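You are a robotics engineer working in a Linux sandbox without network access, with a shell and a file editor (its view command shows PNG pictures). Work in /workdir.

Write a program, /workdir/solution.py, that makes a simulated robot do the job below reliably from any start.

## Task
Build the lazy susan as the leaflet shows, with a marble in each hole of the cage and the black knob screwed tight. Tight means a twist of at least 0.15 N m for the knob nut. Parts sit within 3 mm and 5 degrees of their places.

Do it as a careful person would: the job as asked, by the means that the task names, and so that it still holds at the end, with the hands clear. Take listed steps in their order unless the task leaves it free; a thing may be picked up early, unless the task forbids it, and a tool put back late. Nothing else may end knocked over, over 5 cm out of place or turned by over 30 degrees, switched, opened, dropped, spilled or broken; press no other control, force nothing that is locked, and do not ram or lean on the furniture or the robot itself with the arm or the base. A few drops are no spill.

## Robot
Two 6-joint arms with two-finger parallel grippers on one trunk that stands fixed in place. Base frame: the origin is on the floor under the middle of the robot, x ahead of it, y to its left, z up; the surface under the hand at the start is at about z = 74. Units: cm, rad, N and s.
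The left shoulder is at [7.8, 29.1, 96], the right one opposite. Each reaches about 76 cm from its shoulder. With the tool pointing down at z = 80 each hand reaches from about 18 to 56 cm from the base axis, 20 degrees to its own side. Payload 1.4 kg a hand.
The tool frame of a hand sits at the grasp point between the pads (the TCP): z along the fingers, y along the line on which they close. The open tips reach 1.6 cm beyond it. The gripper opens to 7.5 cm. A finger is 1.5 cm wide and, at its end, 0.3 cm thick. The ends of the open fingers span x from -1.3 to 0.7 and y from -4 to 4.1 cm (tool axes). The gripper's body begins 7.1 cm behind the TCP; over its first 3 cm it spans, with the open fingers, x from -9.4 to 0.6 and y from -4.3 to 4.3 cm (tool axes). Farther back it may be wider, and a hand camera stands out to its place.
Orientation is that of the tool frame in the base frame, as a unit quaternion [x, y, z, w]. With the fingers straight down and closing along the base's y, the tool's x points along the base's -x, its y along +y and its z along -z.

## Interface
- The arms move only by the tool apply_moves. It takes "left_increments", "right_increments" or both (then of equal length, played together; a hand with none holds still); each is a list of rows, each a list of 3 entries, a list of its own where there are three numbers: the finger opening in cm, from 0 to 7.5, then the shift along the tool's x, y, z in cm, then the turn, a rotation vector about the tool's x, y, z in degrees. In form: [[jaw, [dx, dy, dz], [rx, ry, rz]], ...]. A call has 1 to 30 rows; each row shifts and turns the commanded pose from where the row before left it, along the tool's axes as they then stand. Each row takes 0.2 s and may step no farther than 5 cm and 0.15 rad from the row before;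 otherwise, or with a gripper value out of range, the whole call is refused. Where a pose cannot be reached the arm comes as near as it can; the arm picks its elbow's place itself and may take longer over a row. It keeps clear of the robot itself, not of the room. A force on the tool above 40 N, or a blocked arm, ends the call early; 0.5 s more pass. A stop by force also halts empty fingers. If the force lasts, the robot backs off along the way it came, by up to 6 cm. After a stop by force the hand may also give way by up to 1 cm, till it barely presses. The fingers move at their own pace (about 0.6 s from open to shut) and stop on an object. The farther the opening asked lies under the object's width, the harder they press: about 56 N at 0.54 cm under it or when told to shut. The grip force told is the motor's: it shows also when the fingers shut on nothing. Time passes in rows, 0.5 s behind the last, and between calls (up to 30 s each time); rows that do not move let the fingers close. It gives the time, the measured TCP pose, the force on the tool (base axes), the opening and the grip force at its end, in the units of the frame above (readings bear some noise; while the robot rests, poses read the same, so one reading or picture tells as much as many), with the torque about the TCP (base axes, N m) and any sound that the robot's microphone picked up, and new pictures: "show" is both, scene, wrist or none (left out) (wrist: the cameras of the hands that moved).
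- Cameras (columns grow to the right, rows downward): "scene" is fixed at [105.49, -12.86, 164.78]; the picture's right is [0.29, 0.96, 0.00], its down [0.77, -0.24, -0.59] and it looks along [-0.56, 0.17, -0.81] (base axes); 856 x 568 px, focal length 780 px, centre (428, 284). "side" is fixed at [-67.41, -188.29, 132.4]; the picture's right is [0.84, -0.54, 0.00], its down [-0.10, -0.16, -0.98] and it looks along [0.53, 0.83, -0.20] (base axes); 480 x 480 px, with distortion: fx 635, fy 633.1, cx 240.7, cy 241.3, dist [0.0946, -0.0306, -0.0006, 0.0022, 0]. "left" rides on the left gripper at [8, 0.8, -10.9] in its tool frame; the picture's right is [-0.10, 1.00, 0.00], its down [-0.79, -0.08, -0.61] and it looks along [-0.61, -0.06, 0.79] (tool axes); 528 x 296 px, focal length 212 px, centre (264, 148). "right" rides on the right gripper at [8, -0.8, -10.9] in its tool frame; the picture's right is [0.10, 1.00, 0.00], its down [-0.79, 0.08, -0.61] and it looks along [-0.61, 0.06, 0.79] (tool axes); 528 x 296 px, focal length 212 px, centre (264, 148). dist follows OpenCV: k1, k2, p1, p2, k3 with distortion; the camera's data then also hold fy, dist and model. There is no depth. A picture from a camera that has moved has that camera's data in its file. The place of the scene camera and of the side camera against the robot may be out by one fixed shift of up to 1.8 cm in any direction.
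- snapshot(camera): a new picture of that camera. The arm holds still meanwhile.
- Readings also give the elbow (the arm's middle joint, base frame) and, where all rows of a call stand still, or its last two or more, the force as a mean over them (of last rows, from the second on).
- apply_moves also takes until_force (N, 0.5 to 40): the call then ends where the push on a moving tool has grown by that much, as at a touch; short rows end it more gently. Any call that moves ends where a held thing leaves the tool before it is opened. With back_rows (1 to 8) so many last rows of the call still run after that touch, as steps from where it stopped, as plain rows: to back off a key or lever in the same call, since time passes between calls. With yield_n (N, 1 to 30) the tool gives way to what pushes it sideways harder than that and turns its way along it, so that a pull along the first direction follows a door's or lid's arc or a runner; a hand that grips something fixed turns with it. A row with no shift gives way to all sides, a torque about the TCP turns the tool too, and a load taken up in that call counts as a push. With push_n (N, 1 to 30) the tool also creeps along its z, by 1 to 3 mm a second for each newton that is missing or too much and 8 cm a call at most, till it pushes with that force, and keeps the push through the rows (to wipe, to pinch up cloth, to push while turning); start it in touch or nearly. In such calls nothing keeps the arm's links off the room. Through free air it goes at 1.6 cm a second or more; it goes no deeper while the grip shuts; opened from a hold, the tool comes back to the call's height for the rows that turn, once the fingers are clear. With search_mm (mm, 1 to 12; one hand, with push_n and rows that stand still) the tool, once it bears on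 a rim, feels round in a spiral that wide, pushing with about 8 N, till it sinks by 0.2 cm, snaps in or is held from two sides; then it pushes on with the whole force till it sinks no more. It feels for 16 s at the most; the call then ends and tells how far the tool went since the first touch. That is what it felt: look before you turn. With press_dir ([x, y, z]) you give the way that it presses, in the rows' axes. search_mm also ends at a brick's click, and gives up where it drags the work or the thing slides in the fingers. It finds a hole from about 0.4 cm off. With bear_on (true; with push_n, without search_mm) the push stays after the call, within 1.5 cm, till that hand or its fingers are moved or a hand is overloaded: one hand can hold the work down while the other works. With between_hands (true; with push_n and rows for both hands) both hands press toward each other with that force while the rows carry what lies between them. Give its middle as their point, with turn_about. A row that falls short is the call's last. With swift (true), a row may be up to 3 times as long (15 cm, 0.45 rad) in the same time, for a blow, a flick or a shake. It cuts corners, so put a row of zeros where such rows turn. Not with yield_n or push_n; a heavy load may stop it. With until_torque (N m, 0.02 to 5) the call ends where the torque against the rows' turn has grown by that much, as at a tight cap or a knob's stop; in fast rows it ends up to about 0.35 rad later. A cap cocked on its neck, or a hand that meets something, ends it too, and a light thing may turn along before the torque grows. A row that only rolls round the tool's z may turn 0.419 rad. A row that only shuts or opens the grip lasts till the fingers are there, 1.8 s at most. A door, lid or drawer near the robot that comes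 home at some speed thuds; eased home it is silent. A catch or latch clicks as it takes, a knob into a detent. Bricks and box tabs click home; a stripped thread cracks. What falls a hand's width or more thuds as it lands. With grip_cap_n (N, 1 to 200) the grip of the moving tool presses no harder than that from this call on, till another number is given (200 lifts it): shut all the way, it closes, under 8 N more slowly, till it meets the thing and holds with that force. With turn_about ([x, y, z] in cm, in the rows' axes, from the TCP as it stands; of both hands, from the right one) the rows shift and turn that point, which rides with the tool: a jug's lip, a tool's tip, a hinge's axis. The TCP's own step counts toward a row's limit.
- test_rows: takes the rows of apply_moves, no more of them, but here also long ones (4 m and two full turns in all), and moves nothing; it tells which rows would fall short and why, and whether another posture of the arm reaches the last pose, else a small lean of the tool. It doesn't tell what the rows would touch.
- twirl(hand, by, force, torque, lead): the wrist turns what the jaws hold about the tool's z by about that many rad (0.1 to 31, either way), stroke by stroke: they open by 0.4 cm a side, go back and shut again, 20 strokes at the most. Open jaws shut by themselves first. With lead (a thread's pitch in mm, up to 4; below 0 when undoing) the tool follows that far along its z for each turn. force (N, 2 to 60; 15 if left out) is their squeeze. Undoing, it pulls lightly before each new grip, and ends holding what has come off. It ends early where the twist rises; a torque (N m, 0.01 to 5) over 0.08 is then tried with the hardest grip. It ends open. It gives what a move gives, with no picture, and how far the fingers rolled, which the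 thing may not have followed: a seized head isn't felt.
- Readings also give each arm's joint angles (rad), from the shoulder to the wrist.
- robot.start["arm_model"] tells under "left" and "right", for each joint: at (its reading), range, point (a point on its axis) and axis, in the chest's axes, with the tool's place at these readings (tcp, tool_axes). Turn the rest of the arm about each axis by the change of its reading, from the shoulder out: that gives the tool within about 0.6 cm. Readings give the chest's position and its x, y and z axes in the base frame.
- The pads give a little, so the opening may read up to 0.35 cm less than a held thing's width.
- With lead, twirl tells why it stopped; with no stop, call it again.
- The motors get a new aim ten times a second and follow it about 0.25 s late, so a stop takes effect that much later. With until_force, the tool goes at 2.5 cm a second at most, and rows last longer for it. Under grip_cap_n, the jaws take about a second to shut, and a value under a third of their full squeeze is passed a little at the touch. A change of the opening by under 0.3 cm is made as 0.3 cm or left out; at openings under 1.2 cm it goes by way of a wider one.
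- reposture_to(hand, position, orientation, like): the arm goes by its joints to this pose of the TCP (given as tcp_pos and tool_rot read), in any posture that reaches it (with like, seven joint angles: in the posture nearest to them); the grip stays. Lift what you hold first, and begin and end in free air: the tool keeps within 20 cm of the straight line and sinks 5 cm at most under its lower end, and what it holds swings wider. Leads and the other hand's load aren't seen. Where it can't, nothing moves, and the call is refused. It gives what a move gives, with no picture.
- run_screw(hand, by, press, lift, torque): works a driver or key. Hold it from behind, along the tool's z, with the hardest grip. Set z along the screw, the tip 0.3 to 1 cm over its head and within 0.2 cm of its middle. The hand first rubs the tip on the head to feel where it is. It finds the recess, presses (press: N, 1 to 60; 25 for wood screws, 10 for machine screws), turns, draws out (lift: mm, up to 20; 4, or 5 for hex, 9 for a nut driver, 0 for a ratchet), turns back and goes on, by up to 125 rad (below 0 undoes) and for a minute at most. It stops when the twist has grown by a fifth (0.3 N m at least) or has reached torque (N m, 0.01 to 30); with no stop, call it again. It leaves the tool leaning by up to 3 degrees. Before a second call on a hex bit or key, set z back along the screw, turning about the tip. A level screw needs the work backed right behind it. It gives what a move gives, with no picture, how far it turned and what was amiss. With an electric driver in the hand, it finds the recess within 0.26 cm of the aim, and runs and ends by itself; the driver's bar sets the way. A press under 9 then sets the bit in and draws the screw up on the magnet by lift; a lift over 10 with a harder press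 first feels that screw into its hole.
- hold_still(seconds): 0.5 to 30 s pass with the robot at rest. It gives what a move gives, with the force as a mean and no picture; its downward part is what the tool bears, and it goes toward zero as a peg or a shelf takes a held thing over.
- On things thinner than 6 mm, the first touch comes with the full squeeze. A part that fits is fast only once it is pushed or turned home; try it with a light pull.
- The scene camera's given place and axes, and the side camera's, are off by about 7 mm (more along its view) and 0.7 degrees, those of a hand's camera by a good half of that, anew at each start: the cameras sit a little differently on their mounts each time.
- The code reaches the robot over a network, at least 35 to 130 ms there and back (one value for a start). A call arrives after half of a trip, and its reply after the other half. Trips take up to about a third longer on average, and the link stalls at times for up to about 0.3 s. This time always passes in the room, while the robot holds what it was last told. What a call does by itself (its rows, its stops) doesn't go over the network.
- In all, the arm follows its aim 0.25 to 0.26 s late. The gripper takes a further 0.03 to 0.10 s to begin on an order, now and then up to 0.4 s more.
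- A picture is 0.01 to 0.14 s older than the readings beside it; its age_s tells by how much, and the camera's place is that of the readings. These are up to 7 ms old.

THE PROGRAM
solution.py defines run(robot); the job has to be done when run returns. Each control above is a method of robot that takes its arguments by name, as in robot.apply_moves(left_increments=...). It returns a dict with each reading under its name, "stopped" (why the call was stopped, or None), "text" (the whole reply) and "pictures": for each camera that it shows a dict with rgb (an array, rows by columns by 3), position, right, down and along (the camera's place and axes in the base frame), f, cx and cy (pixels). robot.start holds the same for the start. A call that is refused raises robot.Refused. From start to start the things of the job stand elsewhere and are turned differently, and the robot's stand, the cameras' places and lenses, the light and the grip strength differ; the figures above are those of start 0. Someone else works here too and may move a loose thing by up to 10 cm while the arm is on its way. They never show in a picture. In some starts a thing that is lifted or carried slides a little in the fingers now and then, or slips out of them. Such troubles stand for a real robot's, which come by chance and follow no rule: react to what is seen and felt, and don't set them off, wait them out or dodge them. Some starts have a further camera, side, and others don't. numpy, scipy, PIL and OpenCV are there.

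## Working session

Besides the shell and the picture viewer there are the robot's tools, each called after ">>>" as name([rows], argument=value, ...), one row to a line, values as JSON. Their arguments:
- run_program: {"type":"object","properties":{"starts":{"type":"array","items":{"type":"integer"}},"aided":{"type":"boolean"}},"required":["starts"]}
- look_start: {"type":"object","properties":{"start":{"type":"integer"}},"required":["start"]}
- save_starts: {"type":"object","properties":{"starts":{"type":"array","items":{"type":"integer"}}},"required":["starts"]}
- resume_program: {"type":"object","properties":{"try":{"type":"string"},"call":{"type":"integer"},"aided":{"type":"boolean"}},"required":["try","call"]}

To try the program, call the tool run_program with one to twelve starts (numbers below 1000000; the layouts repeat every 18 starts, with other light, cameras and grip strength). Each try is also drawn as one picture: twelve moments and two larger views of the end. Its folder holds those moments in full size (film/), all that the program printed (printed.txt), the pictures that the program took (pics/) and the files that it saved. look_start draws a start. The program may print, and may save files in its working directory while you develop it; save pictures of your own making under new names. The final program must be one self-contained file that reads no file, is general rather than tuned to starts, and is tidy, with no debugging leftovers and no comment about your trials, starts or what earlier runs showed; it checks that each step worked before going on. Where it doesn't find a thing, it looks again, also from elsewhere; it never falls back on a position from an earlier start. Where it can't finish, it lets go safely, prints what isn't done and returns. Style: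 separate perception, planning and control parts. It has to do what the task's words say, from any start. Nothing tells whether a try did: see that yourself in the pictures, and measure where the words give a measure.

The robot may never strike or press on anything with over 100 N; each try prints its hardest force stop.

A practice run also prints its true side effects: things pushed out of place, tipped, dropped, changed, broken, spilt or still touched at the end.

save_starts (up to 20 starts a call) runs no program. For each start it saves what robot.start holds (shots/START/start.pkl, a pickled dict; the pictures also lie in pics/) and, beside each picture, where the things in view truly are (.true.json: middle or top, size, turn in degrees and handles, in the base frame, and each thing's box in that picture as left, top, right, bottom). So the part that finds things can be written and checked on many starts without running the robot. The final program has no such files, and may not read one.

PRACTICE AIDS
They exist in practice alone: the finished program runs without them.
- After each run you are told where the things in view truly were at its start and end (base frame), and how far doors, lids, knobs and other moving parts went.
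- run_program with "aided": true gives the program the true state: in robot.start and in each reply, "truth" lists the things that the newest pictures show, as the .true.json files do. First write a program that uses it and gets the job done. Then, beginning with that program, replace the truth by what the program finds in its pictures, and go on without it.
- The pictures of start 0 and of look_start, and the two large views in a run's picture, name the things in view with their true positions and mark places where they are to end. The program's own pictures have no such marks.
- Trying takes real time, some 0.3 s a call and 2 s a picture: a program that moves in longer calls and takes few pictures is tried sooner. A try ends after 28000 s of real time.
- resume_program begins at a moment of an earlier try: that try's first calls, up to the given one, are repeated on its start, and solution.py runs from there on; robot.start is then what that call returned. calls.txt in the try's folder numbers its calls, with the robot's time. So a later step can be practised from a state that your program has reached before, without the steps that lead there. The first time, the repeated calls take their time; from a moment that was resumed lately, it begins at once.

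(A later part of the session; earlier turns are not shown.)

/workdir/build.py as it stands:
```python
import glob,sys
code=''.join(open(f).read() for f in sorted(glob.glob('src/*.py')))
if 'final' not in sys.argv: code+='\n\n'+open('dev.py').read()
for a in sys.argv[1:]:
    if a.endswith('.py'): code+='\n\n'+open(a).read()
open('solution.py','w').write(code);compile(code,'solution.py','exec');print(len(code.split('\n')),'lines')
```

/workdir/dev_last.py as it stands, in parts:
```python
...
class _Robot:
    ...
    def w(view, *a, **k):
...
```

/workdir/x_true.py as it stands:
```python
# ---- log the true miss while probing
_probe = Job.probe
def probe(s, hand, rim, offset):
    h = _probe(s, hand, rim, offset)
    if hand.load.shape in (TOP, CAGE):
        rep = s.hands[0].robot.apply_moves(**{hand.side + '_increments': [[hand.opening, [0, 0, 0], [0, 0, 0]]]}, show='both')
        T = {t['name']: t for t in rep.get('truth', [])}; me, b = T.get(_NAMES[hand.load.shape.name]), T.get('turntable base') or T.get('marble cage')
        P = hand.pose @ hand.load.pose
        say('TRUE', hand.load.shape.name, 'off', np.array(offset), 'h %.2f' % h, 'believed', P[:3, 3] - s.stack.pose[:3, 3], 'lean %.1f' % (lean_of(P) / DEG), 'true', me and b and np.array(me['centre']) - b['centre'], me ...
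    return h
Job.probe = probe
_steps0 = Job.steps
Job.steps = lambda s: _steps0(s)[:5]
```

>>> run_program(starts=[5004,5005,5006,5007,5008,5009,5010,5011,5012,5013,5014,5015])

```text
start 5004: the program ran to its end; ended at 1338 s after 808 calls; force stops 0; side effects: none; picture: runs/037_start5004/film.png
truly, at the start (base frame, cm): turntable base middle [58.5, 1.1, 78.8], turned 116.0 degrees; bush middle [65.5, -37.0, 77.3], turned -90.0 degrees; marble cage middle [62.0, -25.0, 75.6], turned -90.0 degrees; marble middle [39.0, -21.0, 75.1], turned -37.0 degrees; marble middle [50.5, -24.8, 75.9], turned 180.0 degrees; marble middle [46.9, -29.3, 76.2], turned 177.0 degrees; marble middle [46.3, -8.0, 75.1], turned -118.0 degrees; marble middle [45.7, -20.0, 75.9], turned 170.0 degrees; marble middle [37.2, -30.7, 75.1], turned 83.0 degrees; turntable top middle [54.4, 31.0, 76.2], turned -80.0 degrees; thick washer middle [58.0, -37.0, 75.0], turned -90.0 degrees; knob nut middle [44.1, -36.5, 76.6], turned 71.0 degrees; yellow t-shirt middle [51.7, -58.7, 76.3], its own corners (two of the hem, then the upper outer ends) [[53.7, -67.5, 74.2], [59.6, -60.5, 75.5], [60.5, -53.1, 75.1], [41.6, -62.1, 74.1]], the middle of its top edge [55.0, -47.9, 75.4], 24% lying open; turntable tray middle [54.4, 31.0, 74.7], turned -80.0 degrees; marble tray middle [56.5, -28.5, 75.0], turned -90.0 degrees
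truly, at the end (base frame, cm): turntable base middle [33.2, 0.6, 78.8], turned 115.0 degrees; bush middle [33.2, 0.6, 78.7], turned -29.0 degrees; marble cage middle [33.3, 0.6, 77.0], turned -46.0 degrees; marble middle [35.0, 6.6, 77.1], turned 1.0 degrees; marble middle [27.3, -0.8, 77.1], turned -167.0 degrees; marble middle [37.5, -3.8, 77.1], turned -144.0 degrees; marble middle [31.5, -5.2, 77.1], turned -99.0 degrees; marble middle [28.9, 5.2, 77.1], turned -174.0 degrees; marble middle [39.3, 2.2, 77.1], turned 131.0 degrees; turntable top middle [33.2, 0.6, 79.8], turned -128.0 degrees; thick washer middle [33.2, 0.6, 81.9], turned -59.0 degrees; knob nut middle [33.2, 0.6, 84.4], turned 149.0 degrees; turntable tray middle [54.4, 31.0, 74.7], turned -80.0 degrees; marble tray middle [56.5, -28.5, 75.0], turned -90.0 degrees; yellow t-shirt middle [51.7, -58.7, 76.3], its own corners (two of the hem, then the upper outer ends) [[53.7, -67.5, 74.2], [59.6, -60.5, 75.5], [60.5, -53.1, 75.1], [41.6, -62.1, 74.1]], the middle of its top edge [55.0, -47.9, 75.4], 24% lying open
Trying again: the top slipped out of the fingers.
Trying again: the washer is no longer where it was.
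Trying again: the fingers met something beside the washer.
The lazy susan is built.

start 5005: the program ran to its end; ended at 1274 s after 743 calls; force stops 0; side effects: none; picture: runs/037_start5005/film.png
truly, at the start (base frame, cm): turntable base middle [57.0, -15.4, 78.8], turned -13.0 degrees; bush middle [65.5, -52.0, 77.3], turned -90.0 degrees; marble cage middle [62.0, -40.0, 75.6], turned -90.0 degrees; marble middle [46.5, -34.7, 76.2], turned 140.0 degrees; marble middle [50.5, -39.8, 75.9], turned 180.0 degrees; marble middle [26.8, -47.5, 75.1], turned -52.0 degrees; marble middle [39.6, -31.2, 75.1], turned 158.0 degrees; marble middle [27.0, -34.2, 75.1], turned 49.0 degrees; marble middle [45.6, -46.5, 76.2], turned 98.0 degrees; turntable top middle [54.4, 12.7, 76.2], turned -93.0 degrees; thick washer middle [58.0, -52.0, 75.0], turned -90.0 degrees; knob nut middle [41.5, -57.1, 76.0], turned 119.0 degrees; turntable tray middle [54.4, 12.7, 74.7], turned -93.0 degrees; marble tray middle [56.5, -43.5, 75.0], turned -90.0 degrees; yellow t-shirt middle [51.7, -73.6, 76.3], its own corners (two of the hem, then the upper outer ends) [[53.7, -82.5, 74.2], [59.6, -75.5, 75.5], [60.5, -68.1, 75.1], [41.6, -77.1, 74.1]], the middle of its top edge [55.0, -62.9, 75.4], 24% lying open
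truly, at the end (base frame, cm): turntable base middle [30.9, -4.9, 78.8], turned -17.0 degrees; bush middle [31.0, -4.9, 78.7], turned -32.0 degrees; marble cage middle [31.0, -4.8, 77.0], turned -38.0 degrees; marble middle [25.3, -7.1, 77.1], turned 161.0 degrees; marble middle [30.1, -11.0, 77.1], turned -162.0 degrees; marble middle [31.8, 1.3, 77.1], turned 35.0 degrees; marble middle [36.8, -2.6, 77.1], turned -161.0 degrees; marble middle [35.9, -8.6, 77.1], turned 109.0 degrees; marble middle [26.2, -1.0, 77.1], turned 171.0 degrees; turntable top middle [31.0, -4.9, 79.8], turned -135.0 degrees; thick washer middle [31.0, -4.9, 81.9], turned -27.0 degrees; knob nut middle [30.9, -4.9, 84.4], turned -84.0 degrees; marble tray middle [56.5, -43.5, 75.0], turned -90.0 degrees; turntable tray middle [54.4, 12.7, 74.7], turned -93.0 degrees
The lazy susan is built.

start 5006: the program ran to its end; ended at 1224 s after 729 calls; force stops 0; side effects: none; picture: runs/037_start5006/film.png
truly, at the start (base frame, cm): turntable base middle [54.6, -2.6, 78.8], turned 75.0 degrees; bush middle [65.5, -42.0, 77.3], turned -90.0 degrees; marble cage middle [62.0, -30.0, 75.6], turned -90.0 degrees; marble middle [50.5, -29.8, 75.9], turned 26.0 degrees; marble middle [34.3, -21.1, 75.1], turned 138.0 degrees; marble middle [44.0, -36.3, 76.2], turned -2.0 degrees; marble middle [45.7, -25.0, 75.9], turned 180.0 degrees; marble middle [45.7, -29.8, 75.9], turned 60.0 degrees; marble middle [43.9, -42.3, 75.7], turned -169.0 degrees; turntable top middle [54.3, 26.8, 76.2], turned -84.0 degrees; thick washer middle [58.0, -42.0, 75.0], turned -90.0 degrees; knob nut middle [25.7, -32.9, 76.0], turned -84.0 degrees; marble tray middle [56.5,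 -33.5, 75.0], turned -90.0 degrees; turntable tray middle [54.3, 26.8, 74.7], turned -84.0 degrees
truly, at the end (base frame, cm): turntable base middle [30.1, -1.8, 78.8], turned 79.0 degrees; bush middle [30.1, -1.8, 78.7], turned -29.0 degrees; marble cage middle [30.1, -1.7, 77.0], turned -42.0 degrees; marble middle [25.4, 2.3, 77.1], turned 83.0 degrees; marble middle [35.9, 0.2, 77.1], turned 161.0 degrees; marble middle [24.3, -3.7, 77.1], turned 32.0 degrees; marble middle [31.4, 4.4, 77.1], turned -166.0 degrees; marble middle [34.9, -5.8, 77.1], turned -173.0 degrees; marble middle [28.8, -7.9, 77.1], turned -89.0 degrees; turntable top middle [30.1, -1.8, 79.8], turned -134.0 degrees; thick washer middle [30.1, -1.8, 81.9], turned -28.0 degrees; knob nut middle [30.1, -1.8, 84.4], turned 52.0 degrees; turntable tray middle [54.3, 26.8, 74.7], turned -84.0 degrees; marble tray middle [56.5, -33.5, 75.0], turned -90.0 degrees; yellow t-shirt middle [51.7, -63.7, 76.3], its own corners (two of the hem, then the upper outer ends) [[53.7, -72.5, 74.2], [59.6, -65.5, 75.5], [60.5, -58.1, 75.1], [41.6, -67.1, 74.1]], the middle of its top edge [55.0, -52.9, 75.4], 24% lying open
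truly, parts that move: brown carton back bottom flap turns from 90 (shut) to 0 (open) degrees: 0 at the start, 0 to 0 on the way, 0 at the end; brown carton left bottom flap turns from 90 (shut) to 0 (open) degrees: 0 at the start, 0 to 0 on the way, 0 at the end; brown carton front bottom flap turns from 90 (shut) to 0 (open) degrees: 0 at the start, 0 to 0 on the way, 0 at the end; brown carton right bottom flap turns from 90 (shut) to 0 (open) degrees: -0 at the start, -0 to -0 on the way, -0 at the end
The lazy susan is built.

start 5007: the program ran to its end; ended at 1211 s after 750 calls; force stops 0; side effects: none; picture: runs/037_start5007/film.png
truly, at the start (base frame, cm): turntable base middle [54.8, 4.0, 78.8], turned -92.0 degrees; bush middle [65.5, -32.0, 77.3], turned -90.0 degrees; marble cage middle [62.0, -20.0, 75.6], turned -90.0 degrees; marble middle [48.3, -6.1, 75.1], turned 22.0 degrees; marble middle [39.0, -21.1, 75.1], turned 83.0 degrees; marble middle [34.7, -27.4, 75.1], turned 162.0 degrees; marble middle [49.8, -20.2, 76.2], turned -67.0 degrees; marble middle [45.7, -19.8, 75.9], turned 180.0 degrees; marble middle [52.0, -31.4, 75.7], turned 81.0 degrees; turntable top middle [54.9, 34.2, 76.2], turned -90.0 degrees; thick washer middle [58.0, -32.0, 75.0], turned -90.0 degrees; knob nut middle [43.8, -31.5, 76.6], turned -10.0 degrees; yellow t-shirt middle [51.7, -53.7, 76.3], its own corners (two of the hem, then the upper outer ends) [[53.7, -62.5, 74.2], [59.6, -55.5, 75.5], [60.5, -48.1, 75.1], [41.6, -57.1, 74.1]], the middle of its top edge [55.0, -42.9, 75.4], 24% lying open; marble tray middle [56.5, -23.5, 75.0], turned -90.0 degrees
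truly, at the end (base frame, cm): turntable base middle [32.3, 0.7, 78.8], turned -95.0 degrees; bush middle [32.3, 0.7, 78.7], turned -41.0 degrees; marble cage middle [32.4, 0.7, 77.1], turned -53.0 degrees; marble middle [26.1, 0.0, 77.1], turned 12.0 degrees; marble middle [36.1, -4.3, 77.1], turned 104.0 degrees; marble middle [28.7, 5.8, 77.1], turned -148.0 degrees; marble middle [29.8, -5.0, 77.1], turned -31.0 degrees; marble middle [38.6, 1.4, 77.1], turned -149.0 degrees; marble middle [34.8, 6.4, 77.1], turned 133.0 degrees; turntable top middle [32.4, 0.7, 79.8], turned -149.0 degrees; thick washer middle [32.3, 0.7, 81.9], turned -42.0 degrees; knob nut middle [32.3, 0.7, 84.4], turned 58.0 degrees; turntable tray middle [54.9, 34.2, 74.7], turned -90.0 degrees; marble tray middle [56.5, -23.5, 75.0], turned -90.0 degrees; yellow t-shirt middle [51.7, -53.7, 76.3], its own corners (two of the hem, then the upper outer ends) [[53.7, -62.5, 74.2], [59.6, -55.5, 75.5], [60.5, -48.1, 75.1], [41.6, -57.1, 74.1]], the middle of its top edge [55.0, -42.9, 75.4], 24% lying open
Trying again: the washer is no longer where it was.
The lazy susan is built.

start 5008: the program ran to its end; ended at 1235 s after 716 calls; force stops 0; side effects: none; picture: runs/037_start5008/film.png
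truly, at the start (base frame, cm): turntable base middle [57.5, -4.9, 78.8], turned -87.0 degrees; bush middle [65.5, -42.0, 77.3], turned -90.0 degrees; marble cage middle [62.0, -30.0, 75.6], turned -90.0 degrees; marble middle [50.5, -25.0, 75.9], turned 180.0 degrees; marble middle [50.5, -29.8, 75.9], turned 180.0 degrees; marble middle [31.3, -34.4, 75.1], turned -133.0 degrees; marble middle [39.7, -28.3, 75.1], turned 171.0 degrees; marble middle [45.7, -25.0, 75.9], turned 17.0 degrees; marble middle [48.2, -47.4, 75.1], turned 77.0 degrees; turntable top middle [54.9, 27.2, 76.2], turned -84.0 degrees; thick washer middle [58.0, -42.0, 75.0], turned -90.0 degrees; knob nut middle [43.9, -39.1, 76.6], turned -5.0 degrees; yellow t-shirt middle [51.7, -63.7, 76.3], its own corners (two of the hem, then the upper outer ends) [[53.7, -72.5, 74.2], [59.6, -65.5, 75.5], [60.5, -58.1, 75.1], [41.6, -67.1, 74.1]], the middle of its top edge [55.0, -52.9, 75.4], 24% lying open; turntable tray middle [54.9, 27.2, 74.7], turned -84.0 degrees
truly, at the end (base frame, cm): turntable base middle [28.6, 1.3, 78.8], turned -88.0 degrees; bush middle [28.7, 1.3, 78.7], turned -27.0 degrees; marble cage middle [28.7, 1.4, 77.0], turned -38.0 degrees; marble middle [34.6, 3.7, 77.1], turned 175.0 degrees; marble middle [33.7, -2.5, 77.1], turned -138.0 degrees; marble middle [27.8, -4.7, 77.1], turned -49.0 degrees; marble middle [24.0, 5.2, 77.1], turned -132.0 degrees; marble middle [29.7, 7.5, 77.1], turned 111.0 degrees; marble middle [22.9, -1.0, 77.1], turned -160.0 degrees; turntable top middle [28.7, 1.4, 79.8], turned -132.0 degrees; thick washer middle [28.7, 1.3, 81.9], turned -24.0 degrees; knob nut middle [28.6, 1.3, 84.4], turned 35.0 degrees; marble tray middle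 [56.5, -33.5, 75.0], turned -90.0 degrees; turntable tray middle [54.9, 27.2, 74.7], turned -84.0 degrees
The lazy susan is built.

start 5009: the program ran to its end; ended at 1472 s after 956 calls; force stops 0; side effects: none; picture: runs/037_start5009/film.png
truly, at the start (base frame, cm): turntable base middle [50.6, -5.1, 78.8], turned 15.0 degrees; bush middle [65.5, -47.0, 77.3], turned -90.0 degrees; marble cage middle [62.0, -35.0, 75.6], turned -90.0 degrees; marble middle [39.6, -36.8, 75.1], turned 2.0 degrees; marble middle [50.5, -34.8, 75.9], turned 180.0 degrees; marble middle [52.1, -47.8, 75.7], turned -16.0 degrees; marble middle [40.2, -31.6, 75.1], turned -56.0 degrees; marble middle [50.9, -28.6, 76.2], turned -11.0 degrees; marble middle [45.8, -48.2, 75.7], turned -53.0 degrees; turntable top middle [54.7, 23.6, 76.2], turned -94.0 degrees; thick washer middle [58.0, -47.0, 75.0], turned -90.0 degrees; knob nut middle [23.6, -38.8, 76.0], turned 166.0 degrees; marble tray middle [56.5, -38.5, 75.0], turned -90.0 degrees; turntable tray middle [54.7, 23.6, 74.7], turned -94.0 degrees
truly, at the end (base frame, cm): turntable base middle [30.6, 2.0, 78.8], turned 12.0 degrees; bush middle [30.6, 2.0, 78.7], turned -27.0 degrees; marble cage middle [30.6, 2.1, 77.0], turned -34.0 degrees; marble middle [36.2, 4.7, 77.1], turned 58.0 degrees; marble middle [30.1, -4.0, 77.1], turned -166.0 degrees; marble middle [25.6, 5.6, 77.1], turned 139.0 degrees; marble middle [31.1, 8.3, 77.1], turned 10.0 degrees; marble middle [25.0, -0.6, 77.1], turned 101.0 degrees; marble middle [35.8, -1.5, 77.1], turned 58.0 degrees; turntable top middle [30.6, 2.0, 79.8], turned -140.0 degrees; thick washer middle [30.6, 2.0, 81.9], turned -23.0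 degrees; knob nut middle [30.6, 2.0, 84.4], turned -98.0 degrees; marble tray middle [56.5, -38.5, 75.0], turned -90.0 degrees; turntable tray middle [54.7, 23.6, 74.7], turned -94.0 degrees
The lazy susan is built.

start 5010: the program ran to its end; ended at 1263 s after 759 calls; force stops 1, the hardest at 46 N; side effects: none; picture: runs/037_start5010/film.png
truly, at the start (base frame, cm): turntable base middle [48.9, -0.5, 78.8], turned 87.0 degrees; bush middle [65.5, -37.0, 77.3], turned -90.0 degrees; marble cage middle [62.0, -25.0, 75.6], turned -90.0 degrees; marble middle [47.2, -18.4, 76.2], turned 60.0 degrees; marble middle [39.5, -24.5, 75.1], turned 52.0 degrees; marble middle [43.7, -33.7, 75.7], turned -77.0 degrees; marble middle [39.4, -16.9, 75.1], turned -1.0 degrees; marble middle [45.7, -24.8, 75.9], turned -180.0 degrees; marble middle [50.9, -38.8, 75.7], turned 109.0 degrees; turntable top middle [54.4, 31.2, 76.2], turned -94.0 degrees; thick washer middle [58.0, -37.0, 75.0], turned -90.0 degrees; knob nut middle [36.1, -42.3, 76.0], turned -118.0 degrees; yellow t-shirt middle [51.7, -58.6, 76.3], its own corners (two of the hem, then the upper outer ends) [[53.7, -67.5, 74.2], [59.6, -60.5, 75.5], [60.5, -53.1, 75.1], [41.6, -62.1, 74.1]], the middle of its top edge [55.0, -47.9, 75.4], 24% lying open; turntable tray middle [54.4, 31.2, 74.7], turned -94.0 degrees; marble tray middle [56.5, -28.5, 75.0], turned -90.0 degrees
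truly, at the end (base frame, cm): turntable base middle [30.5, 1.6, 78.8], turned 88.0 degrees; bush middle [30.6, 1.6, 78.7], turned -34.0 degrees; marble cage middle [30.6, 1.6, 77.1], turned -50.0 degrees; marble middle [26.6, 6.3, 77.1], turned 125.0 degrees; marble middle [32.7, 7.6, 77.1], turned 97.0 degrees; marble middle [28.5, -4.2, 77.1], turned -7.0 degrees; marble middle [36.7, 2.6, 77.1], turned 115.0 degrees; marble middle [34.5, -3.2, 77.1], turned -153.0 degrees; marble middle [24.5, 0.6, 77.1], turned -88.0 degrees; turntable top middle [30.6, 1.6, 79.8], turned -146.0 degrees; thick washer middle [30.6, 1.6, 81.9], turned -30.0 degrees; knob nut middle [30.5, 1.6, 84.4], turned -20.0 degrees; turntable tray middle [54.4, 31.2, 74.7], turned -94.0 degrees; marble tray middle [56.5, -28.5, 75.0], turned -90.0 degrees; yellow t-shirt middle [51.7, -58.6, 76.3], its own corners (two of the hem, then the upper outer ends) [[53.7, -67.5, 74.2], [59.6, -60.5, 75.5], [60.5, -53.1, 75.1], [41.6, -62.1, 74.1]], the middle of its top edge [55.0, -47.9, 75.4], 24% lying open
The lazy susan is built.

start 5011: the program ran to its end; ended at 1245 s after 771 calls; force stops 0; side effects: none; picture: runs/037_start5011/film.png
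truly, at the start (base frame, cm): turntable base middle [59.2, 4.9, 78.8], turned -167.0 degrees; bush middle [65.5, -32.0, 77.3], turned -90.0 degrees; marble cage middle [62.0, -20.0, 75.6], turned -90.0 degrees; marble middle [50.5, -15.0, 75.9], turned -180.0 degrees; marble middle [50.5, -19.8, 75.9], turned -180.0 degrees; marble middle [50.5, -24.6, 75.9], turned -180.0 degrees; marble middle [46.0, -12.9, 76.2], turned -93.0 degrees; marble middle [39.3, -19.2, 75.1], turned 152.0 degrees; marble middle [39.5, -24.1, 75.1], turned -76.0 degrees; turntable top middle [56.7, 34.6, 76.2], turned -89.0 degrees; thick washer middle [58.0, -32.0, 75.0], turned -90.0 degrees; knob nut middle [45.8, -32.3, 76.6], turned 3.0 degrees; yellow t-shirt middle [51.7, -53.6, 76.3], its own corners (two of the hem, then the upper outer ends) [[53.7, -62.5, 74.2], [59.6, -55.5, 75.5], [60.5, -48.1, 75.1], [41.6, -57.1, 74.1]], the middle of its top edge [55.0, -42.9, 75.4], 24% lying open; marble tray middle [56.5, -23.5, 75.0], turned -90.0 degrees; turntable tray middle [56.7, 34.6, 74.7], turned -89.0 degrees
truly, at the end (base frame, cm): turntable base middle [31.2, 0.7, 78.8], turned -170.0 degrees; bush middle [31.3, 0.7, 78.7], turned -39.0 degrees; marble cage middle [31.3, 0.8, 77.0], turned -51.0 degrees; marble middle [35.3, -4.0, 77.1], turned 171.0 degrees; marble middle [27.4, 5.7, 77.1], turned -135.0 degrees; marble middle [29.1, -4.9, 77.1], turned -158.0 degrees; marble middle [37.5, 1.8, 77.1], turned -77.0 degrees; marble middle [25.1, -0.2, 77.1], turned 158.0 degrees; marble middle [33.6, 6.6, 77.1], turned -19.0 degrees; turntable top middle [31.3, 0.7, 79.8], turned -148.0 degrees; thick washer middle [31.3, 0.7, 81.9], turned -38.0 degrees; knob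 nut middle [31.2, 0.7, 84.4], turned 16.0 degrees; turntable tray middle [56.7, 34.6, 74.7], turned -89.0 degrees; marble tray middle [56.5, -23.5, 75.0], turned -90.0 degrees; yellow t-shirt middle [51.7, -53.6, 76.3], its own corners (two of the hem, then the upper outer ends) [[53.7, -62.5, 74.2], [59.6, -55.5, 75.5], [60.5, -48.1, 75.1], [41.6, -57.1, 74.1]], the middle of its top edge [55.0, -42.9, 75.4], 24% lying open
truly, parts that move: brown carton back bottom flap turns from 90 (shut) to 0 (open) degrees: 0 at the start, 0 to 0 on the way, 0 at the end; brown carton right bottom flap turns from 90 (shut) to 0 (open) degrees: -0 at the start, -0 to -0 on the way, -0 at the end
The lazy susan is built.

start 5012: the program ran to its end; ended at 1458 s after 982 calls; force stops 0; side effects: none; picture: runs/037_start5012/film.png
truly, at the start (base frame, cm): turntable base middle [52.0, 1.0, 78.8], turned 101.0 degrees; bush middle [65.5, -37.0, 77.3], turned -90.0 degrees; marble cage middle [62.0, -25.0, 75.6], turned -90.0 degrees; marble middle [44.0, -22.4, 76.2], turned 0.0 degrees; marble middle [39.1, -24.8, 75.1], turned 130.0 degrees; marble middle [52.4, -38.7, 75.7], turned -9.0 degrees; marble middle [39.5, -19.7, 75.1], turned 46.0 degrees; marble middle [48.5, -24.4, 76.2], turned 165.0 degrees; marble middle [36.0, -29.8, 75.1], turned 53.0 degrees; turntable top middle [54.1, 27.3, 76.2], turned -90.0 degrees; thick washer middle [58.0, -37.0, 75.0], turned -90.0 degrees; knob nut middle [34.5, -36.4, 76.0], turned 99.0 degrees; yellow t-shirt middle [51.7, -58.6, 76.3], its own corners (two of the hem, then the upper outer ends) [[53.7, -67.5, 74.2], [59.6, -60.5, 75.5], [60.5, -53.1, 75.1], [41.6, -62.1, 74.1]], the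 middle of its top edge [55.0, -47.9, 75.4], 24% lying open; marble tray middle [56.5, -28.5, 75.0], turned -90.0 degrees; turntable tray middle [54.1, 27.3, 74.7], turned -90.0 degrees
truly, at the end (base frame, cm): turntable base middle [30.2, -0.5, 78.8], turned 100.0 degrees; bush middle [30.2, -0.5, 78.7], turned -32.0 degrees; marble cage middle [30.2, -0.4, 77.0], turned -45.0 degrees; marble middle [34.7, -4.8, 77.1], turned 27.0 degrees; marble middle [25.9, 3.9, 77.1], turned -164.0 degrees; marble middle [28.7, -6.4, 77.1], turned -8.0 degrees; marble middle [31.8, 5.6, 77.1], turned 81.0 degrees; marble middle [24.1, -2.1, 77.1], turned -163.0 degrees; marble middle [36.3, 1.3, 77.1], turned 113.0 degrees; turntable top middle [30.2, -0.5, 79.8], turned -140.0 degrees; thick washer middle [30.2, -0.5, 81.9], turned -31.0 degrees; knob nut middle [30.2, -0.5, 84.4], turned 179.0 degrees; turntable tray middle [54.1, 27.3, 74.7], turned -90.0 degrees; marble tray middle [56.5, -28.5, 75.0], turned -90.0 degrees; yellow t-shirt middle [51.7, -58.6, 76.3], its own corners (two of the hem, then the upper outer ends) [[53.7, -67.5, 74.2], [59.6, -60.5, 75.5], [60.5, -53.1, 75.1], [41.6, -62.1, 74.1]], the middle of its top edge [55.0, -47.9, 75.4], 24% lying open
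The lazy susan is built.

start 5013: the program ran to its end; ended at 1286 s after 745 calls; force stops 0; side effects: none; picture: runs/037_start5013/film.png
truly, at the start (base frame, cm): turntable base middle [57.3, -5.7, 78.8], turned 22.0 degrees; bush middle [65.5, -42.0, 77.3], turned -90.0 degrees; marble cage middle [62.0, -30.0, 75.6], turned -90.0 degrees; marble middle [46.0, -23.4, 76.2], turned 63.0 degrees; marble middle [51.0, -28.8, 76.2], turned -160.0 degrees; marble middle [39.2, -32.5, 75.1], turned -87.0 degrees; marble middle [39.5, -20.1, 75.1], turned 41.0 degrees; marble middle [45.7, -29.8, 75.9], turned 180.0 degrees; marble middle [50.5, -38.6, 75.7], turned -68.0 degrees; turntable top middle [55.4, 22.1, 76.2], turned -85.0 degrees; thick washer middle [58.0, -42.0, 75.0], turned -90.0 degrees; knob nut middle [44.6, -47.2, 76.0], turned -59.0 degrees; turntable tray middle [55.4, 22.1, 74.7], turned -85.0 degrees; yellow t-shirt middle [51.7, -63.7, 76.3], its own corners (two of the hem, then the upper outer ends) [[53.7, -72.5, 74.2], [59.6, -65.5, 75.5], [60.5, -58.1, 75.1], [41.6, -67.1, 74.1]], the middle of its top edge [55.0, -52.9, 75.4], 24% lying open; marble tray middle [56.5, -33.5, 75.0], turned -90.0 degrees
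truly, at the end (base frame, cm): turntable base middle [30.7, -2.3, 78.8], turned 21.0 degrees; bush middle [30.7, -2.3, 78.7], turned -30.0 degrees; marble cage middle [30.7, -2.3, 77.1], turned -42.0 degrees; marble middle [31.9, 3.8, 77.1], turned 31.0 degrees; marble middle [29.6, -8.2, 77.1], turned -121.0 degrees; marble middle [24.8, -4.2, 77.1], turned -59.0 degrees; marble middle [36.6, -0.3, 77.1], turned 159.0 degrees; marble middle [35.3, -6.3, 77.1], turned -160.0 degrees; marble middle [26.1, 2.0, 77.1], turned 74.0 degrees; turntable top middle [30.8, -2.3, 79.8], turned -129.0 degrees; thick washer middle [30.7, -2.3, 81.9], turned -28.0 degrees; knob nut middle [30.7, -2.3, 84.4], turned 2.0 degrees; marble tray middle [56.5, -33.5, 75.0], turned -90.0 degrees; turntable tray middle [55.4, 22.1, 74.7], turned -85.0 degrees; yellow t-shirt middle [51.7, -63.7, 76.3], its own corners (two of the hem, then the upper outer ends) [[53.7, -72.5, 74.2], [59.6, -65.5, 75.5], [60.5, -58.1, 75.1], [41.6, -67.1, 74.1]], the middle of its top edge [55.0, -52.9, 75.4], 24% lying open
The lazy susan is built.

start 5014: the program ran to its end; ended at 1225 s after 717 calls; force stops 0; side effects: none; picture: runs/037_start5014/film.png
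truly, at the start (base frame, cm): turntable base middle [47.4, -6.3, 78.8], turned -161.0 degrees; bush middle [65.5, -42.0, 77.3], turned -90.0 degrees; marble cage middle [62.0, -30.0, 75.6], turned -90.0 degrees; marble middle [50.5, -25.0, 75.9], turned 180.0 degrees; marble middle [36.2, -21.3, 75.1], turned 49.0 degrees; marble middle [39.3, -40.2, 75.1], turned 164.0 degrees; marble middle [39.2, -27.2, 75.1], turned -65.0 degrees; marble middle [48.6, -29.2, 76.2], turned 110.0 degrees; marble middle [50.5, -34.6, 75.9], turned 27.0 degrees; turntable top middle [55.1, 27.1, 76.2], turned -88.0 degrees; thick washer middle [58.0, -42.0, 75.0], turned -90.0 degrees; knob nut middle [51.0, -44.0, 76.6], turned 149.0 degrees; yellow t-shirt middle [51.7, -63.7, 76.3], its own corners (two of the hem, then the upper outer ends) [[53.7, -72.5, 74.2], [59.6, -65.5, 75.5], [60.5, -58.1, 75.1], [41.6, -67.1, 74.1]], the middle of its top edge [55.0, -52.9, 75.4], 24% lying open; turntable tray middle [55.1, 27.1, 74.7], turned -88.0 degrees; marble tray middle [56.5, -33.5, 75.0], turned -90.0 degrees
truly, at the end (base frame, cm): turntable base middle [29.9, 1.4, 78.8], turned -161.0 degrees; bush middle [30.0, 1.4, 78.7], turned -23.0 degrees; marble cage middle [30.0, 1.5, 77.0], turned -37.0 degrees; marble middle [30.9, 7.7, 77.1], turned -161.0 degrees; marble middle [25.1, 5.3, 77.1], turned 117.0 degrees; marble middle [24.3, -1.0, 77.1], turned -153.0 degrees; marble middle [35.0, -2.4, 77.1], turned -30.0 degrees; marble middle [35.8, 3.9, 77.1], turned 171.0 degrees; marble middle [29.2, -4.7, 77.1], turned 46.0 degrees; turntable top middle [29.9, 1.4, 79.8], turned -137.0 degrees; thick washer middle [29.9, 1.3, 81.9], turned -24.0 degrees; knob nut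 middle [29.9, 1.4, 84.4], turned -120.0 degrees; marble tray middle [56.5, -33.5, 75.0], turned -90.0 degrees; turntable tray middle [55.2, 27.1, 74.7], turned -88.0 degrees
The lazy susan is built.

start 5015: the program ran to its end; ended at 1213 s after 700 calls; force stops 0; side effects: none; picture: runs/037_start5015/film.png
truly, at the start (base frame, cm): turntable base middle [58.7, -8.1, 78.8], turned 95.0 degrees; bush middle [65.5, -42.0, 77.3], turned -90.0 degrees; marble cage middle [62.0, -30.0, 75.6], turned -90.0 degrees; marble middle [49.7, -32.4, 76.2], turned -30.0 degrees; marble middle [45.2, -25.9, 76.2], turned 49.0 degrees; marble middle [51.5, -52.0, 75.1], turned -167.0 degrees; marble middle [39.1, -29.1, 75.1], turned -67.0 degrees; marble middle [39.4, -22.9, 75.1], turned 82.0 degrees; marble middle [31.5, -45.2, 75.1], turned -135.0 degrees; turntable top middle [54.0, 25.2, 76.2], turned -89.0 degrees; thick washer middle [58.0, -42.0, 75.0], turned -90.0 degrees; knob nut middle [39.6, -39.2, 76.0], turned -1.0 degrees; yellow t-shirt middle [51.7, -63.7, 76.3], its own corners (two of the hem, then the upper outer ends) [[53.7, -72.5, 74.2], [59.6, -65.5, 75.5], [60.5, -58.1, 75.1], [41.6, -67.1, 74.1]], the middle of its top edge [55.0, -52.9, 75.4], 24% lying open; turntable tray middle [54.0, 25.2, 74.7], turned -89.0 degrees; marble tray middle [56.5, -33.5, 75.0], turned -90.0 degrees
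truly, at the end (base frame, cm): turntable base middle [30.9, 1.7, 78.8], turned 96.0 degrees; bush middle [30.9, 1.7, 78.7], turned -24.0 degrees; marble cage middle [30.9, 1.8, 77.0], turned -37.0 degrees; marble middle [25.9, 5.6, 77.1], turned 60.0 degrees; marble middle [35.9, -2.1, 77.1], turned 84.0 degrees; marble middle [25.2, -0.6, 77.1], turned -147.0 degrees; marble middle [30.1, -4.4, 77.1], turned 4.0 degrees; marble middle [31.6, 8.0, 77.1], turned 105.0 degrees; marble middle [36.7, 4.3, 77.1], turned -54.0 degrees; turntable top middle [30.9, 1.8, 79.8], turned -134.0 degrees; thick washer middle [30.9, 1.7, 81.9], turned -23.0 degrees; knob nut middle [30.9, 1.7, 84.4], turned 71.0 degrees; marble tray middle [56.5, -33.5, 75.0], turned -90.0 degrees; turntable tray middle [54.0, 25.2, 74.7], turned -89.0 degrees
The lazy susan is built.
```

```bash
cd /workdir && grep -v 'apply_moves$' runs/037_start5010/calls.txt | head; ls runs/037_start5010 runs/037_start5010/film; cat runs/037_start5010/printed.txt | head -20; for s in 5009 5012 5010 5015; do echo; echo $s; ls runs/037_start$s/pics | grep png | sed 's/.png//; s/_right/r/; s/_left/l/' | sort -n | tail -62 | tr '\n' ' '; done
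```

```text
runs/037_start5010:
calls.txt
film
film.png
pics
printed.txt
solution.py

runs/037_start5010/film:
00_0s.png
01_40s.png
02_90s.png
03_127s.png
04_210s.png
05_296s.png
06_457s.png
07_625s.png
08_773s.png
09_903s.png
10_1117s.png
11_1263s.png
The lazy susan is built.

5009
390r 401r 404r 406r 416r 427r 430r 433r 443r 457r 461l 462r 465l 467l 476r 478l 496l 512l 526l 541l 554l 568l 583l 586r 587l 610l 622l 635l 646l 662l 676l 689l 719l 723r 725r 742r 771r 774r 777r 786r 789r 824r 833r 842r 852r 861r 870r 880r 890r 899r 908r 919r 928r 938r 947r 957r 966r 977r 987r 998r 1007r 1019r 
5012
396r 399r 402r 412r 423r 426r 430r 439r 452r 455l 456r 459l 461l 470r 471l 489l 504l 522l 539l 557l 571l 586l 590r 591l 610l 627l 646l 660l 680l 698l 714l 731l 755l 759r 761r 771r 792r 795r 797r 807r 810r 854r 864r 874r 885r 894r 903r 913r 922r 931r 940r 950r 959r 968r 978r 987r 996r 1005r 1015r 1026r 1035r 1045r 
5010
264r 300r 303r 306r 308r 318r 329r 332r 335r 345r 359r 362r 364r 373r 384r 387r 389r 399r 410r 414r 417r 426r 437r 440r 443r 458r 468r 471l 472r 476l 478l 487r 488l 520l 524r 526r 537r 567r 571r 573r 582r 585r 632r 643r 653r 664r 674r 684r 695r 705r 714r 724r 733r 742r 752r 761r 770r 780r 789r 798r 807r 819r 
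5015
252r 256r 259r 261r 271r 282r 285r 287r 298r 309r 313r 315r 323r 334r 337r 340r 350r 365r 368r 370r 380r 390r 393r 395r 405r 415r 419l 420r 423l 425l 434r 435l 465l 470r 472r 481r 504r 507r 510r 519r 523r 560r 569r 578r 588r 597r 608r 617r 626r 638r 648r 658r 667r 678r 690r 699r 710r 720r 729r 738r 749r 759r 
```

View /workdir/runs/037_start5010/film.png

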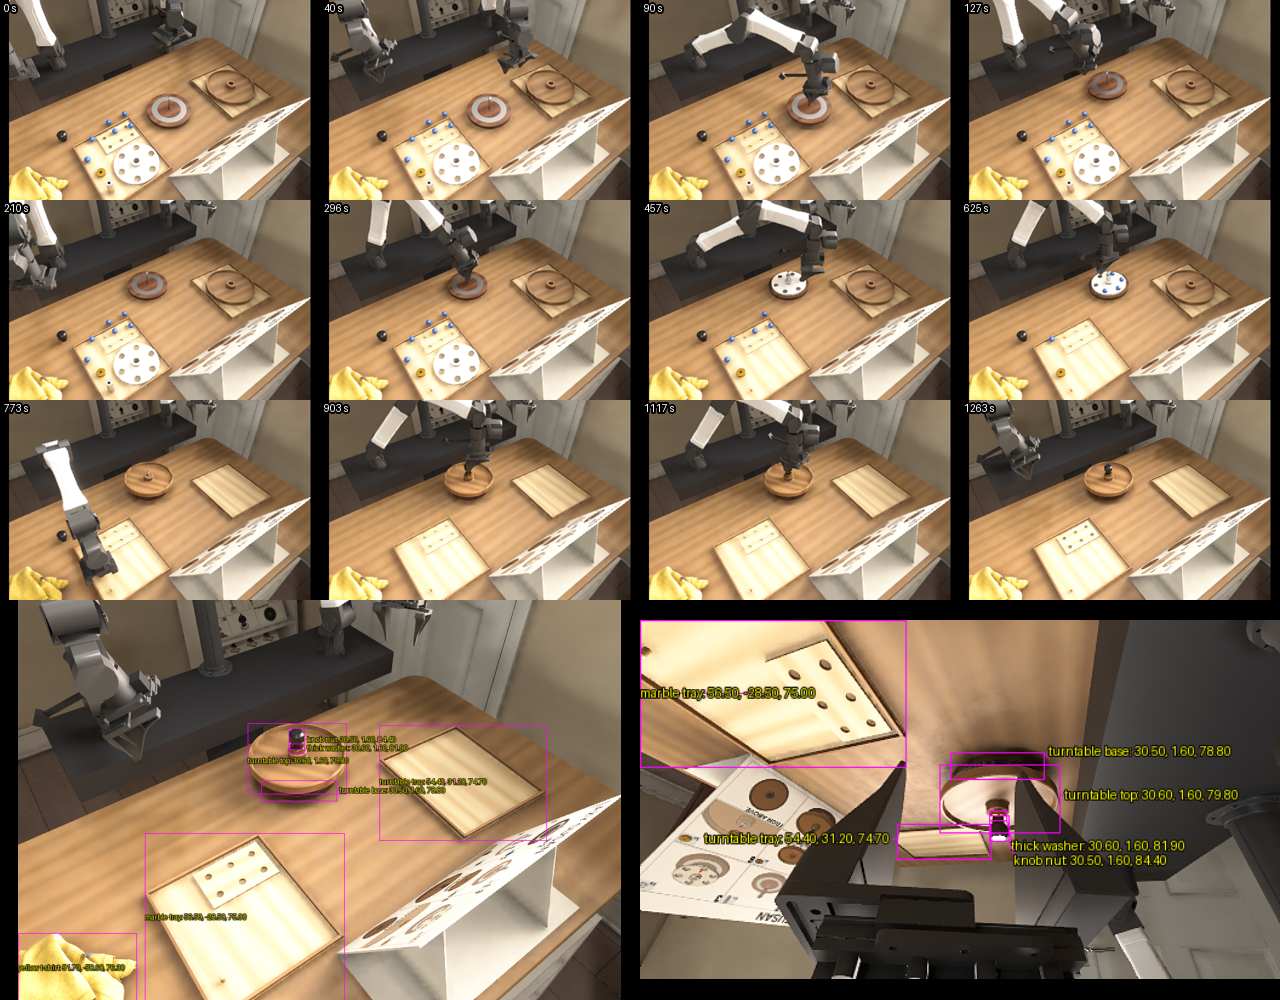

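```bash
cd /workdir && python build.py x_true.py
```

```text
2020 lines
```

>>> run_program(starts=[5009,5012], aided=true)

```text
start 5009: the program ran to its end; ended at 788 s after 494 calls; force stops 0; side effects: none; picture: runs/038_start5009/film.png
truly, at the start (base frame, cm): turntable base middle [50.6, -5.1, 78.8], turned 15.0 degrees; bush middle [65.5, -47.0, 77.3], turned -90.0 degrees; marble cage middle [62.0, -35.0, 75.6], turned -90.0 degrees; marble middle [39.6, -36.8, 75.1], turned 2.0 degrees; marble middle [50.5, -34.8, 75.9], turned 180.0 degrees; marble middle [52.1, -47.8, 75.7], turned -16.0 degrees; marble middle [40.2, -31.6, 75.1], turned -56.0 degrees; marble middle [50.9, -28.6, 76.2], turned -11.0 degrees; marble middle [45.8, -48.2, 75.7], turned -53.0 degrees; turntable top middle [54.7, 23.6, 76.2], turned -94.0 degrees; thick washer middle [58.0, -47.0, 75.0], turned -90.0 degrees; knob nut middle [23.6, -38.8, 76.0], turned 166.0 degrees; marble tray middle [56.5, -38.5, 75.0], turned -90.0 degrees; turntable tray middle [54.7, 23.6, 74.7], turned -94.0 degrees
truly, at the end (base frame, cm): turntable base middle [30.4, 2.0, 78.8], turned 15.0 degrees; bush middle [30.4, 2.1, 78.7], turned -22.0 degrees; marble cage middle [30.5, 2.1, 77.0], turned -31.0 degrees; marble middle [30.6, 8.3, 77.1], turned 71.0 degrees; marble middle [25.2, -0.9, 77.1], turned -131.0 degrees; marble middle [25.2, 5.3, 77.1], turned 143.0 degrees; marble middle [36.0, 5.0, 77.1], turned -3.0 degrees; marble middle [35.8, -1.1, 77.1], turned -59.0 degrees; marble middle [30.4, -4.1, 77.1], turned 34.0 degrees; turntable top middle [30.5, 2.1, 79.8], turned -136.0 degrees; thick washer middle [58.0, -47.1, 75.0], turned -90.0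 degrees; knob nut middle [23.6, -38.8, 76.0], turned 166.0 degrees; marble tray middle [56.5, -38.6, 75.0], turned -90.0 degrees; turntable tray middle [54.7, 23.6, 74.7], turned -94.0 degrees
Trying again: the top is no longer where it was.
The lazy susan is built.

start 5012: the program ran to its end; ended at 746 s after 492 calls; force stops 0; side effects: none; picture: runs/038_start5012/film.png
truly, at the start (base frame, cm): turntable base middle [52.0, 1.0, 78.8], turned 101.0 degrees; bush middle [65.5, -37.0, 77.3], turned -90.0 degrees; marble cage middle [62.0, -25.0, 75.6], turned -90.0 degrees; marble middle [44.0, -22.4, 76.2], turned 0.0 degrees; marble middle [39.1, -24.8, 75.1], turned 130.0 degrees; marble middle [52.4, -38.7, 75.7], turned -9.0 degrees; marble middle [39.5, -19.7, 75.1], turned 46.0 degrees; marble middle [48.5, -24.4, 76.2], turned 165.0 degrees; marble middle [36.0, -29.8, 75.1], turned 53.0 degrees; turntable top middle [54.1, 27.3, 76.2], turned -90.0 degrees; thick washer middle [58.0, -37.0, 75.0], turned -90.0 degrees; knob nut middle [34.5, -36.4, 76.0], turned 99.0 degrees; yellow t-shirt middle [51.7, -58.6, 76.3], its own corners (two of the hem, then the upper outer ends) [[53.7, -67.5, 74.2], [59.6, -60.5, 75.5], [60.5, -53.1, 75.1], [41.6, -62.1, 74.1]], the middle of its top edge [55.0, -47.9, 75.4], 24% lying open; marble tray middle [56.5, -28.5, 75.0], turned -90.0 degrees; turntable tray middle [54.1, 27.3, 74.7], turned -90.0 degrees
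truly, at the end (base frame, cm): turntable base middle [30.2, -0.4, 78.8], turned 97.0 degrees; bush middle [30.2, -0.4, 78.8], turned -31.0 degrees; marble cage middle [30.3, -0.3, 77.0], turned -45.0 degrees; marble middle [34.8, -4.6, 77.1], turned 45.0 degrees; marble middle [36.3, 1.4, 77.1], turned 167.0 degrees; marble middle [28.7, -6.3, 77.1], turned 141.0 degrees; marble middle [31.8, 5.7, 77.1], turned 82.0 degrees; marble middle [24.3, -2.0, 77.1], turned -159.0 degrees; marble middle [25.9, 4.1, 77.1], turned 112.0 degrees; turntable top middle [30.3, -0.4, 79.8], turned -139.0 degrees; thick washer middle [58.0, -37.0, 75.0], turned -90.0 degrees; knob nut middle [34.5, -36.4, 76.0], turned 99.0 degrees; turntable tray middle [54.1, 27.3, 74.7], turned -90.0 degrees; marble tray middle [56.5, -28.5, 75.0], turned -90.0 degrees; yellow t-shirt middle [51.7, -58.6, 76.3], its own corners (two of the hem, then the upper outer ends) [[53.7, -67.5, 74.2], [59.6, -60.5, 75.5], [60.5, -53.1, 75.1], [41.6, -62.1, 74.1]], the middle of its top edge [55.0, -47.9, 75.4], 24% lying open
The lazy susan is built.
```

```bash
cd /workdir && cp final_b.py solution.py && for d in runs/038_*; do echo $d; grep -h 'TRUE\|FIT\|PRINT' $d/say.txt | tail -14 | sed -E 's/ +/ /g' | cut -c1-170; done
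python - <<'EOF'
import cv2, numpy as np
rows=[]
for s,ns in (('5009',['462_right','476_right','496_left']),('5012',['456_right','470_right','489_left'])):
    rows.append(np.hstack([cv2.imread(f'runs/037_start{s}/pics/{n}.png') for n in ns]))
cv2.imwrite('v/w.png',np.vstack(rows))
EOF
```

```text
runs/038_start5009
 714.9 c435 FIT 88 find_again top [54.78 23.33 74.58] sup 0.91 sd [0.01 0.01 0.03] err [ 0.08 -0.26 -0.14] tilt 0/0.4 1.4s
 719.1 c437 FIT 89 recognise top [54.7 23.37 74.58] sup 0.92 sd [0.01 0. 0.01] err [-0. -0.23 -0.14] tilt 0/0.2 0.0s
 734.5 c447 FIT 90 find_again stack [30.58 2.42 73.91] sup 0.85 sd [0.05 0.14 0.11] err [ 0.18 0.44 -0.09] tilt 0/0.2 0.1s
 735.4 c448 FIT 91 measure_load top [30.44 1.58 85.85] sup 0.93 sd [0. 0. 0.01] err [-0.25 -0.13 0.03] tilt 1/0.5 moved [-0.02 -0.03 -0. ] [ 0.16 -0.18 -0.02] 0.2s
 752.6 c464 TRUE top off [0. 0. 0.] h 7.24 believed [ 0.12 -0.11 7.24] lean 1.4 true [ 0.4 -0.1 4.3] 1 stackerr [-0.14 -0.09 -4.66]
 754.6 c466 FIT 92 measure_load top [30.37 1.81 81.56] sup 0.96 sd [0. 0. 0.01] err [-0.32 -0.1 -0.06] tilt 1/0.6 moved [-0. 0. 0.] [-0.02 0.03 0. ] 0.2s
 768.5 c480 TRUE top off [-0. -0. 0.] h 6.52 believed [-0.08 0.11 6.52] lean 1.4 true [0.1 0.1 3.4] 2 stackerr [-0.14 -0.09 -4.66]
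 783.7 c493 FIT 93 recognise top [30.34 1.92 78.19] sup 0.90 sd [0.01 0.01 0.02] err [-0.16 -0.17 -0.13] tilt 0/0.2 0.2s
 783.7 c493 FIT 93 recognise top [30.34 1.92 78.19] sup 0.90 sd [0.01 0.01 0.02] err [-0.16 -0.17 -0.12] tilt 0/0.2 0.0s
 783.7 c493 FIT 93 recognise top NONE
 783.7 c493 FIT 93 recognise top NONE
 783.7 c493 FIT 93 recognise top NONE
 783.7 c493 FIT 93 recognise top NONE
 783.7 c493 PRINT The lazy susan is built.
runs/038_start5012
 679.8 c429 TRUE top off [-0. -0. 0.] h 7.22 believed [0.11 0.01 7.22] lean 2.6 true [0.3 0. 4.3] 3 stackerr [-0.12 0.76 -4.58]
 681.8 c431 FIT 87 measure_load top [30.18 0.38 81.59] sup 0.84 sd [0. 0. 0.01] err [-0.26 0.75 -0.03] tilt 2/2.2 moved [0. 0. 0.] [-0.01 -0. 0. ] 0.2s
 695.4 c445 TRUE top off [0.18 0. 0. ] h 7.21 believed [ 0.28 -0. 7.21] lean 2.7 true [0.5 0. 4.3] 3 stackerr [-0.12 0.76 -4.58]
 697.3 c447 FIT 88 measure_load top [30.34 0.34 81.59] sup 0.84 sd [0. 0. 0.01] err [-0.3 0.71 -0.03] tilt 3/2.3 moved [-0. -0. 0.] [-0.01 -0.01 0. ] 0.2s
 710.9 c461 TRUE top off [ 0.06 -0.17 0. ] h 7.18 believed [ 0.1 -0.15 7.18] lean 3.1 true [ 0.4 -0.1 4.3] 3 stackerr [-0.12 0.76 -4.58]
 712.8 c463 FIT 89 measure_load top [30.28 0.23 81.6 ] sup 0.85 sd [0. 0. 0.01] err [-0.26 0.6 -0.02] tilt 3/2.7 moved [ 0. 0. -0.] [-0.01 0. 0. ] 0.2s
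 724.6 c475 TRUE top off [-0.15 -0.11 0. ] h 6.60 believed [-0.13 -0.05 6.6 ] lean 1.9 true [0. 0. 3.5] 2 stackerr [-0.12 0.76 -4.58]
 742.3 c491 FIT 90 recognise top [30.15 0.25 78.31] sup 0.80 sd [0.01 0.01 0.02] err [-0.16 0.66 -0.01] tilt 0/0.3 0.0s
 742.3 c491 FIT 90 recognise top [30.15 0.25 78.31] sup 0.80 sd [0.01 0.01 0.02] err [-0.16 0.66 -0. ] tilt 0/0.3 0.0s
 742.3 c491 FIT 90 recognise top NONE
 742.3 c491 FIT 90 recognise top NONE
 742.3 c491 FIT 90 recognise top NONE
 742.3 c491 FIT 90 recognise top NONE
 742.3 c491 PRINT The lazy susan is built.
```

View /workdir/v/w.png

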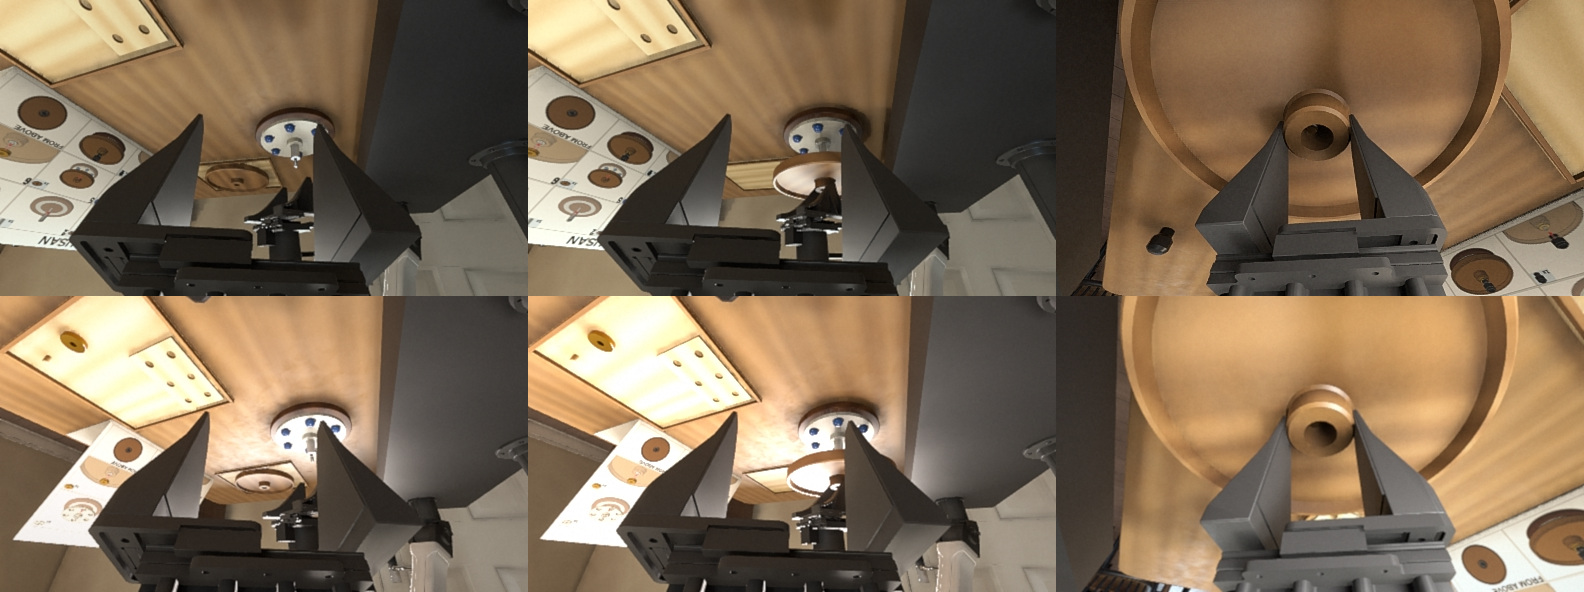

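```bash
cd /workdir && cmp solution.py final_b.py && cmp solution.py runs/037_start5004/solution.py && echo same
```

```text
same
```

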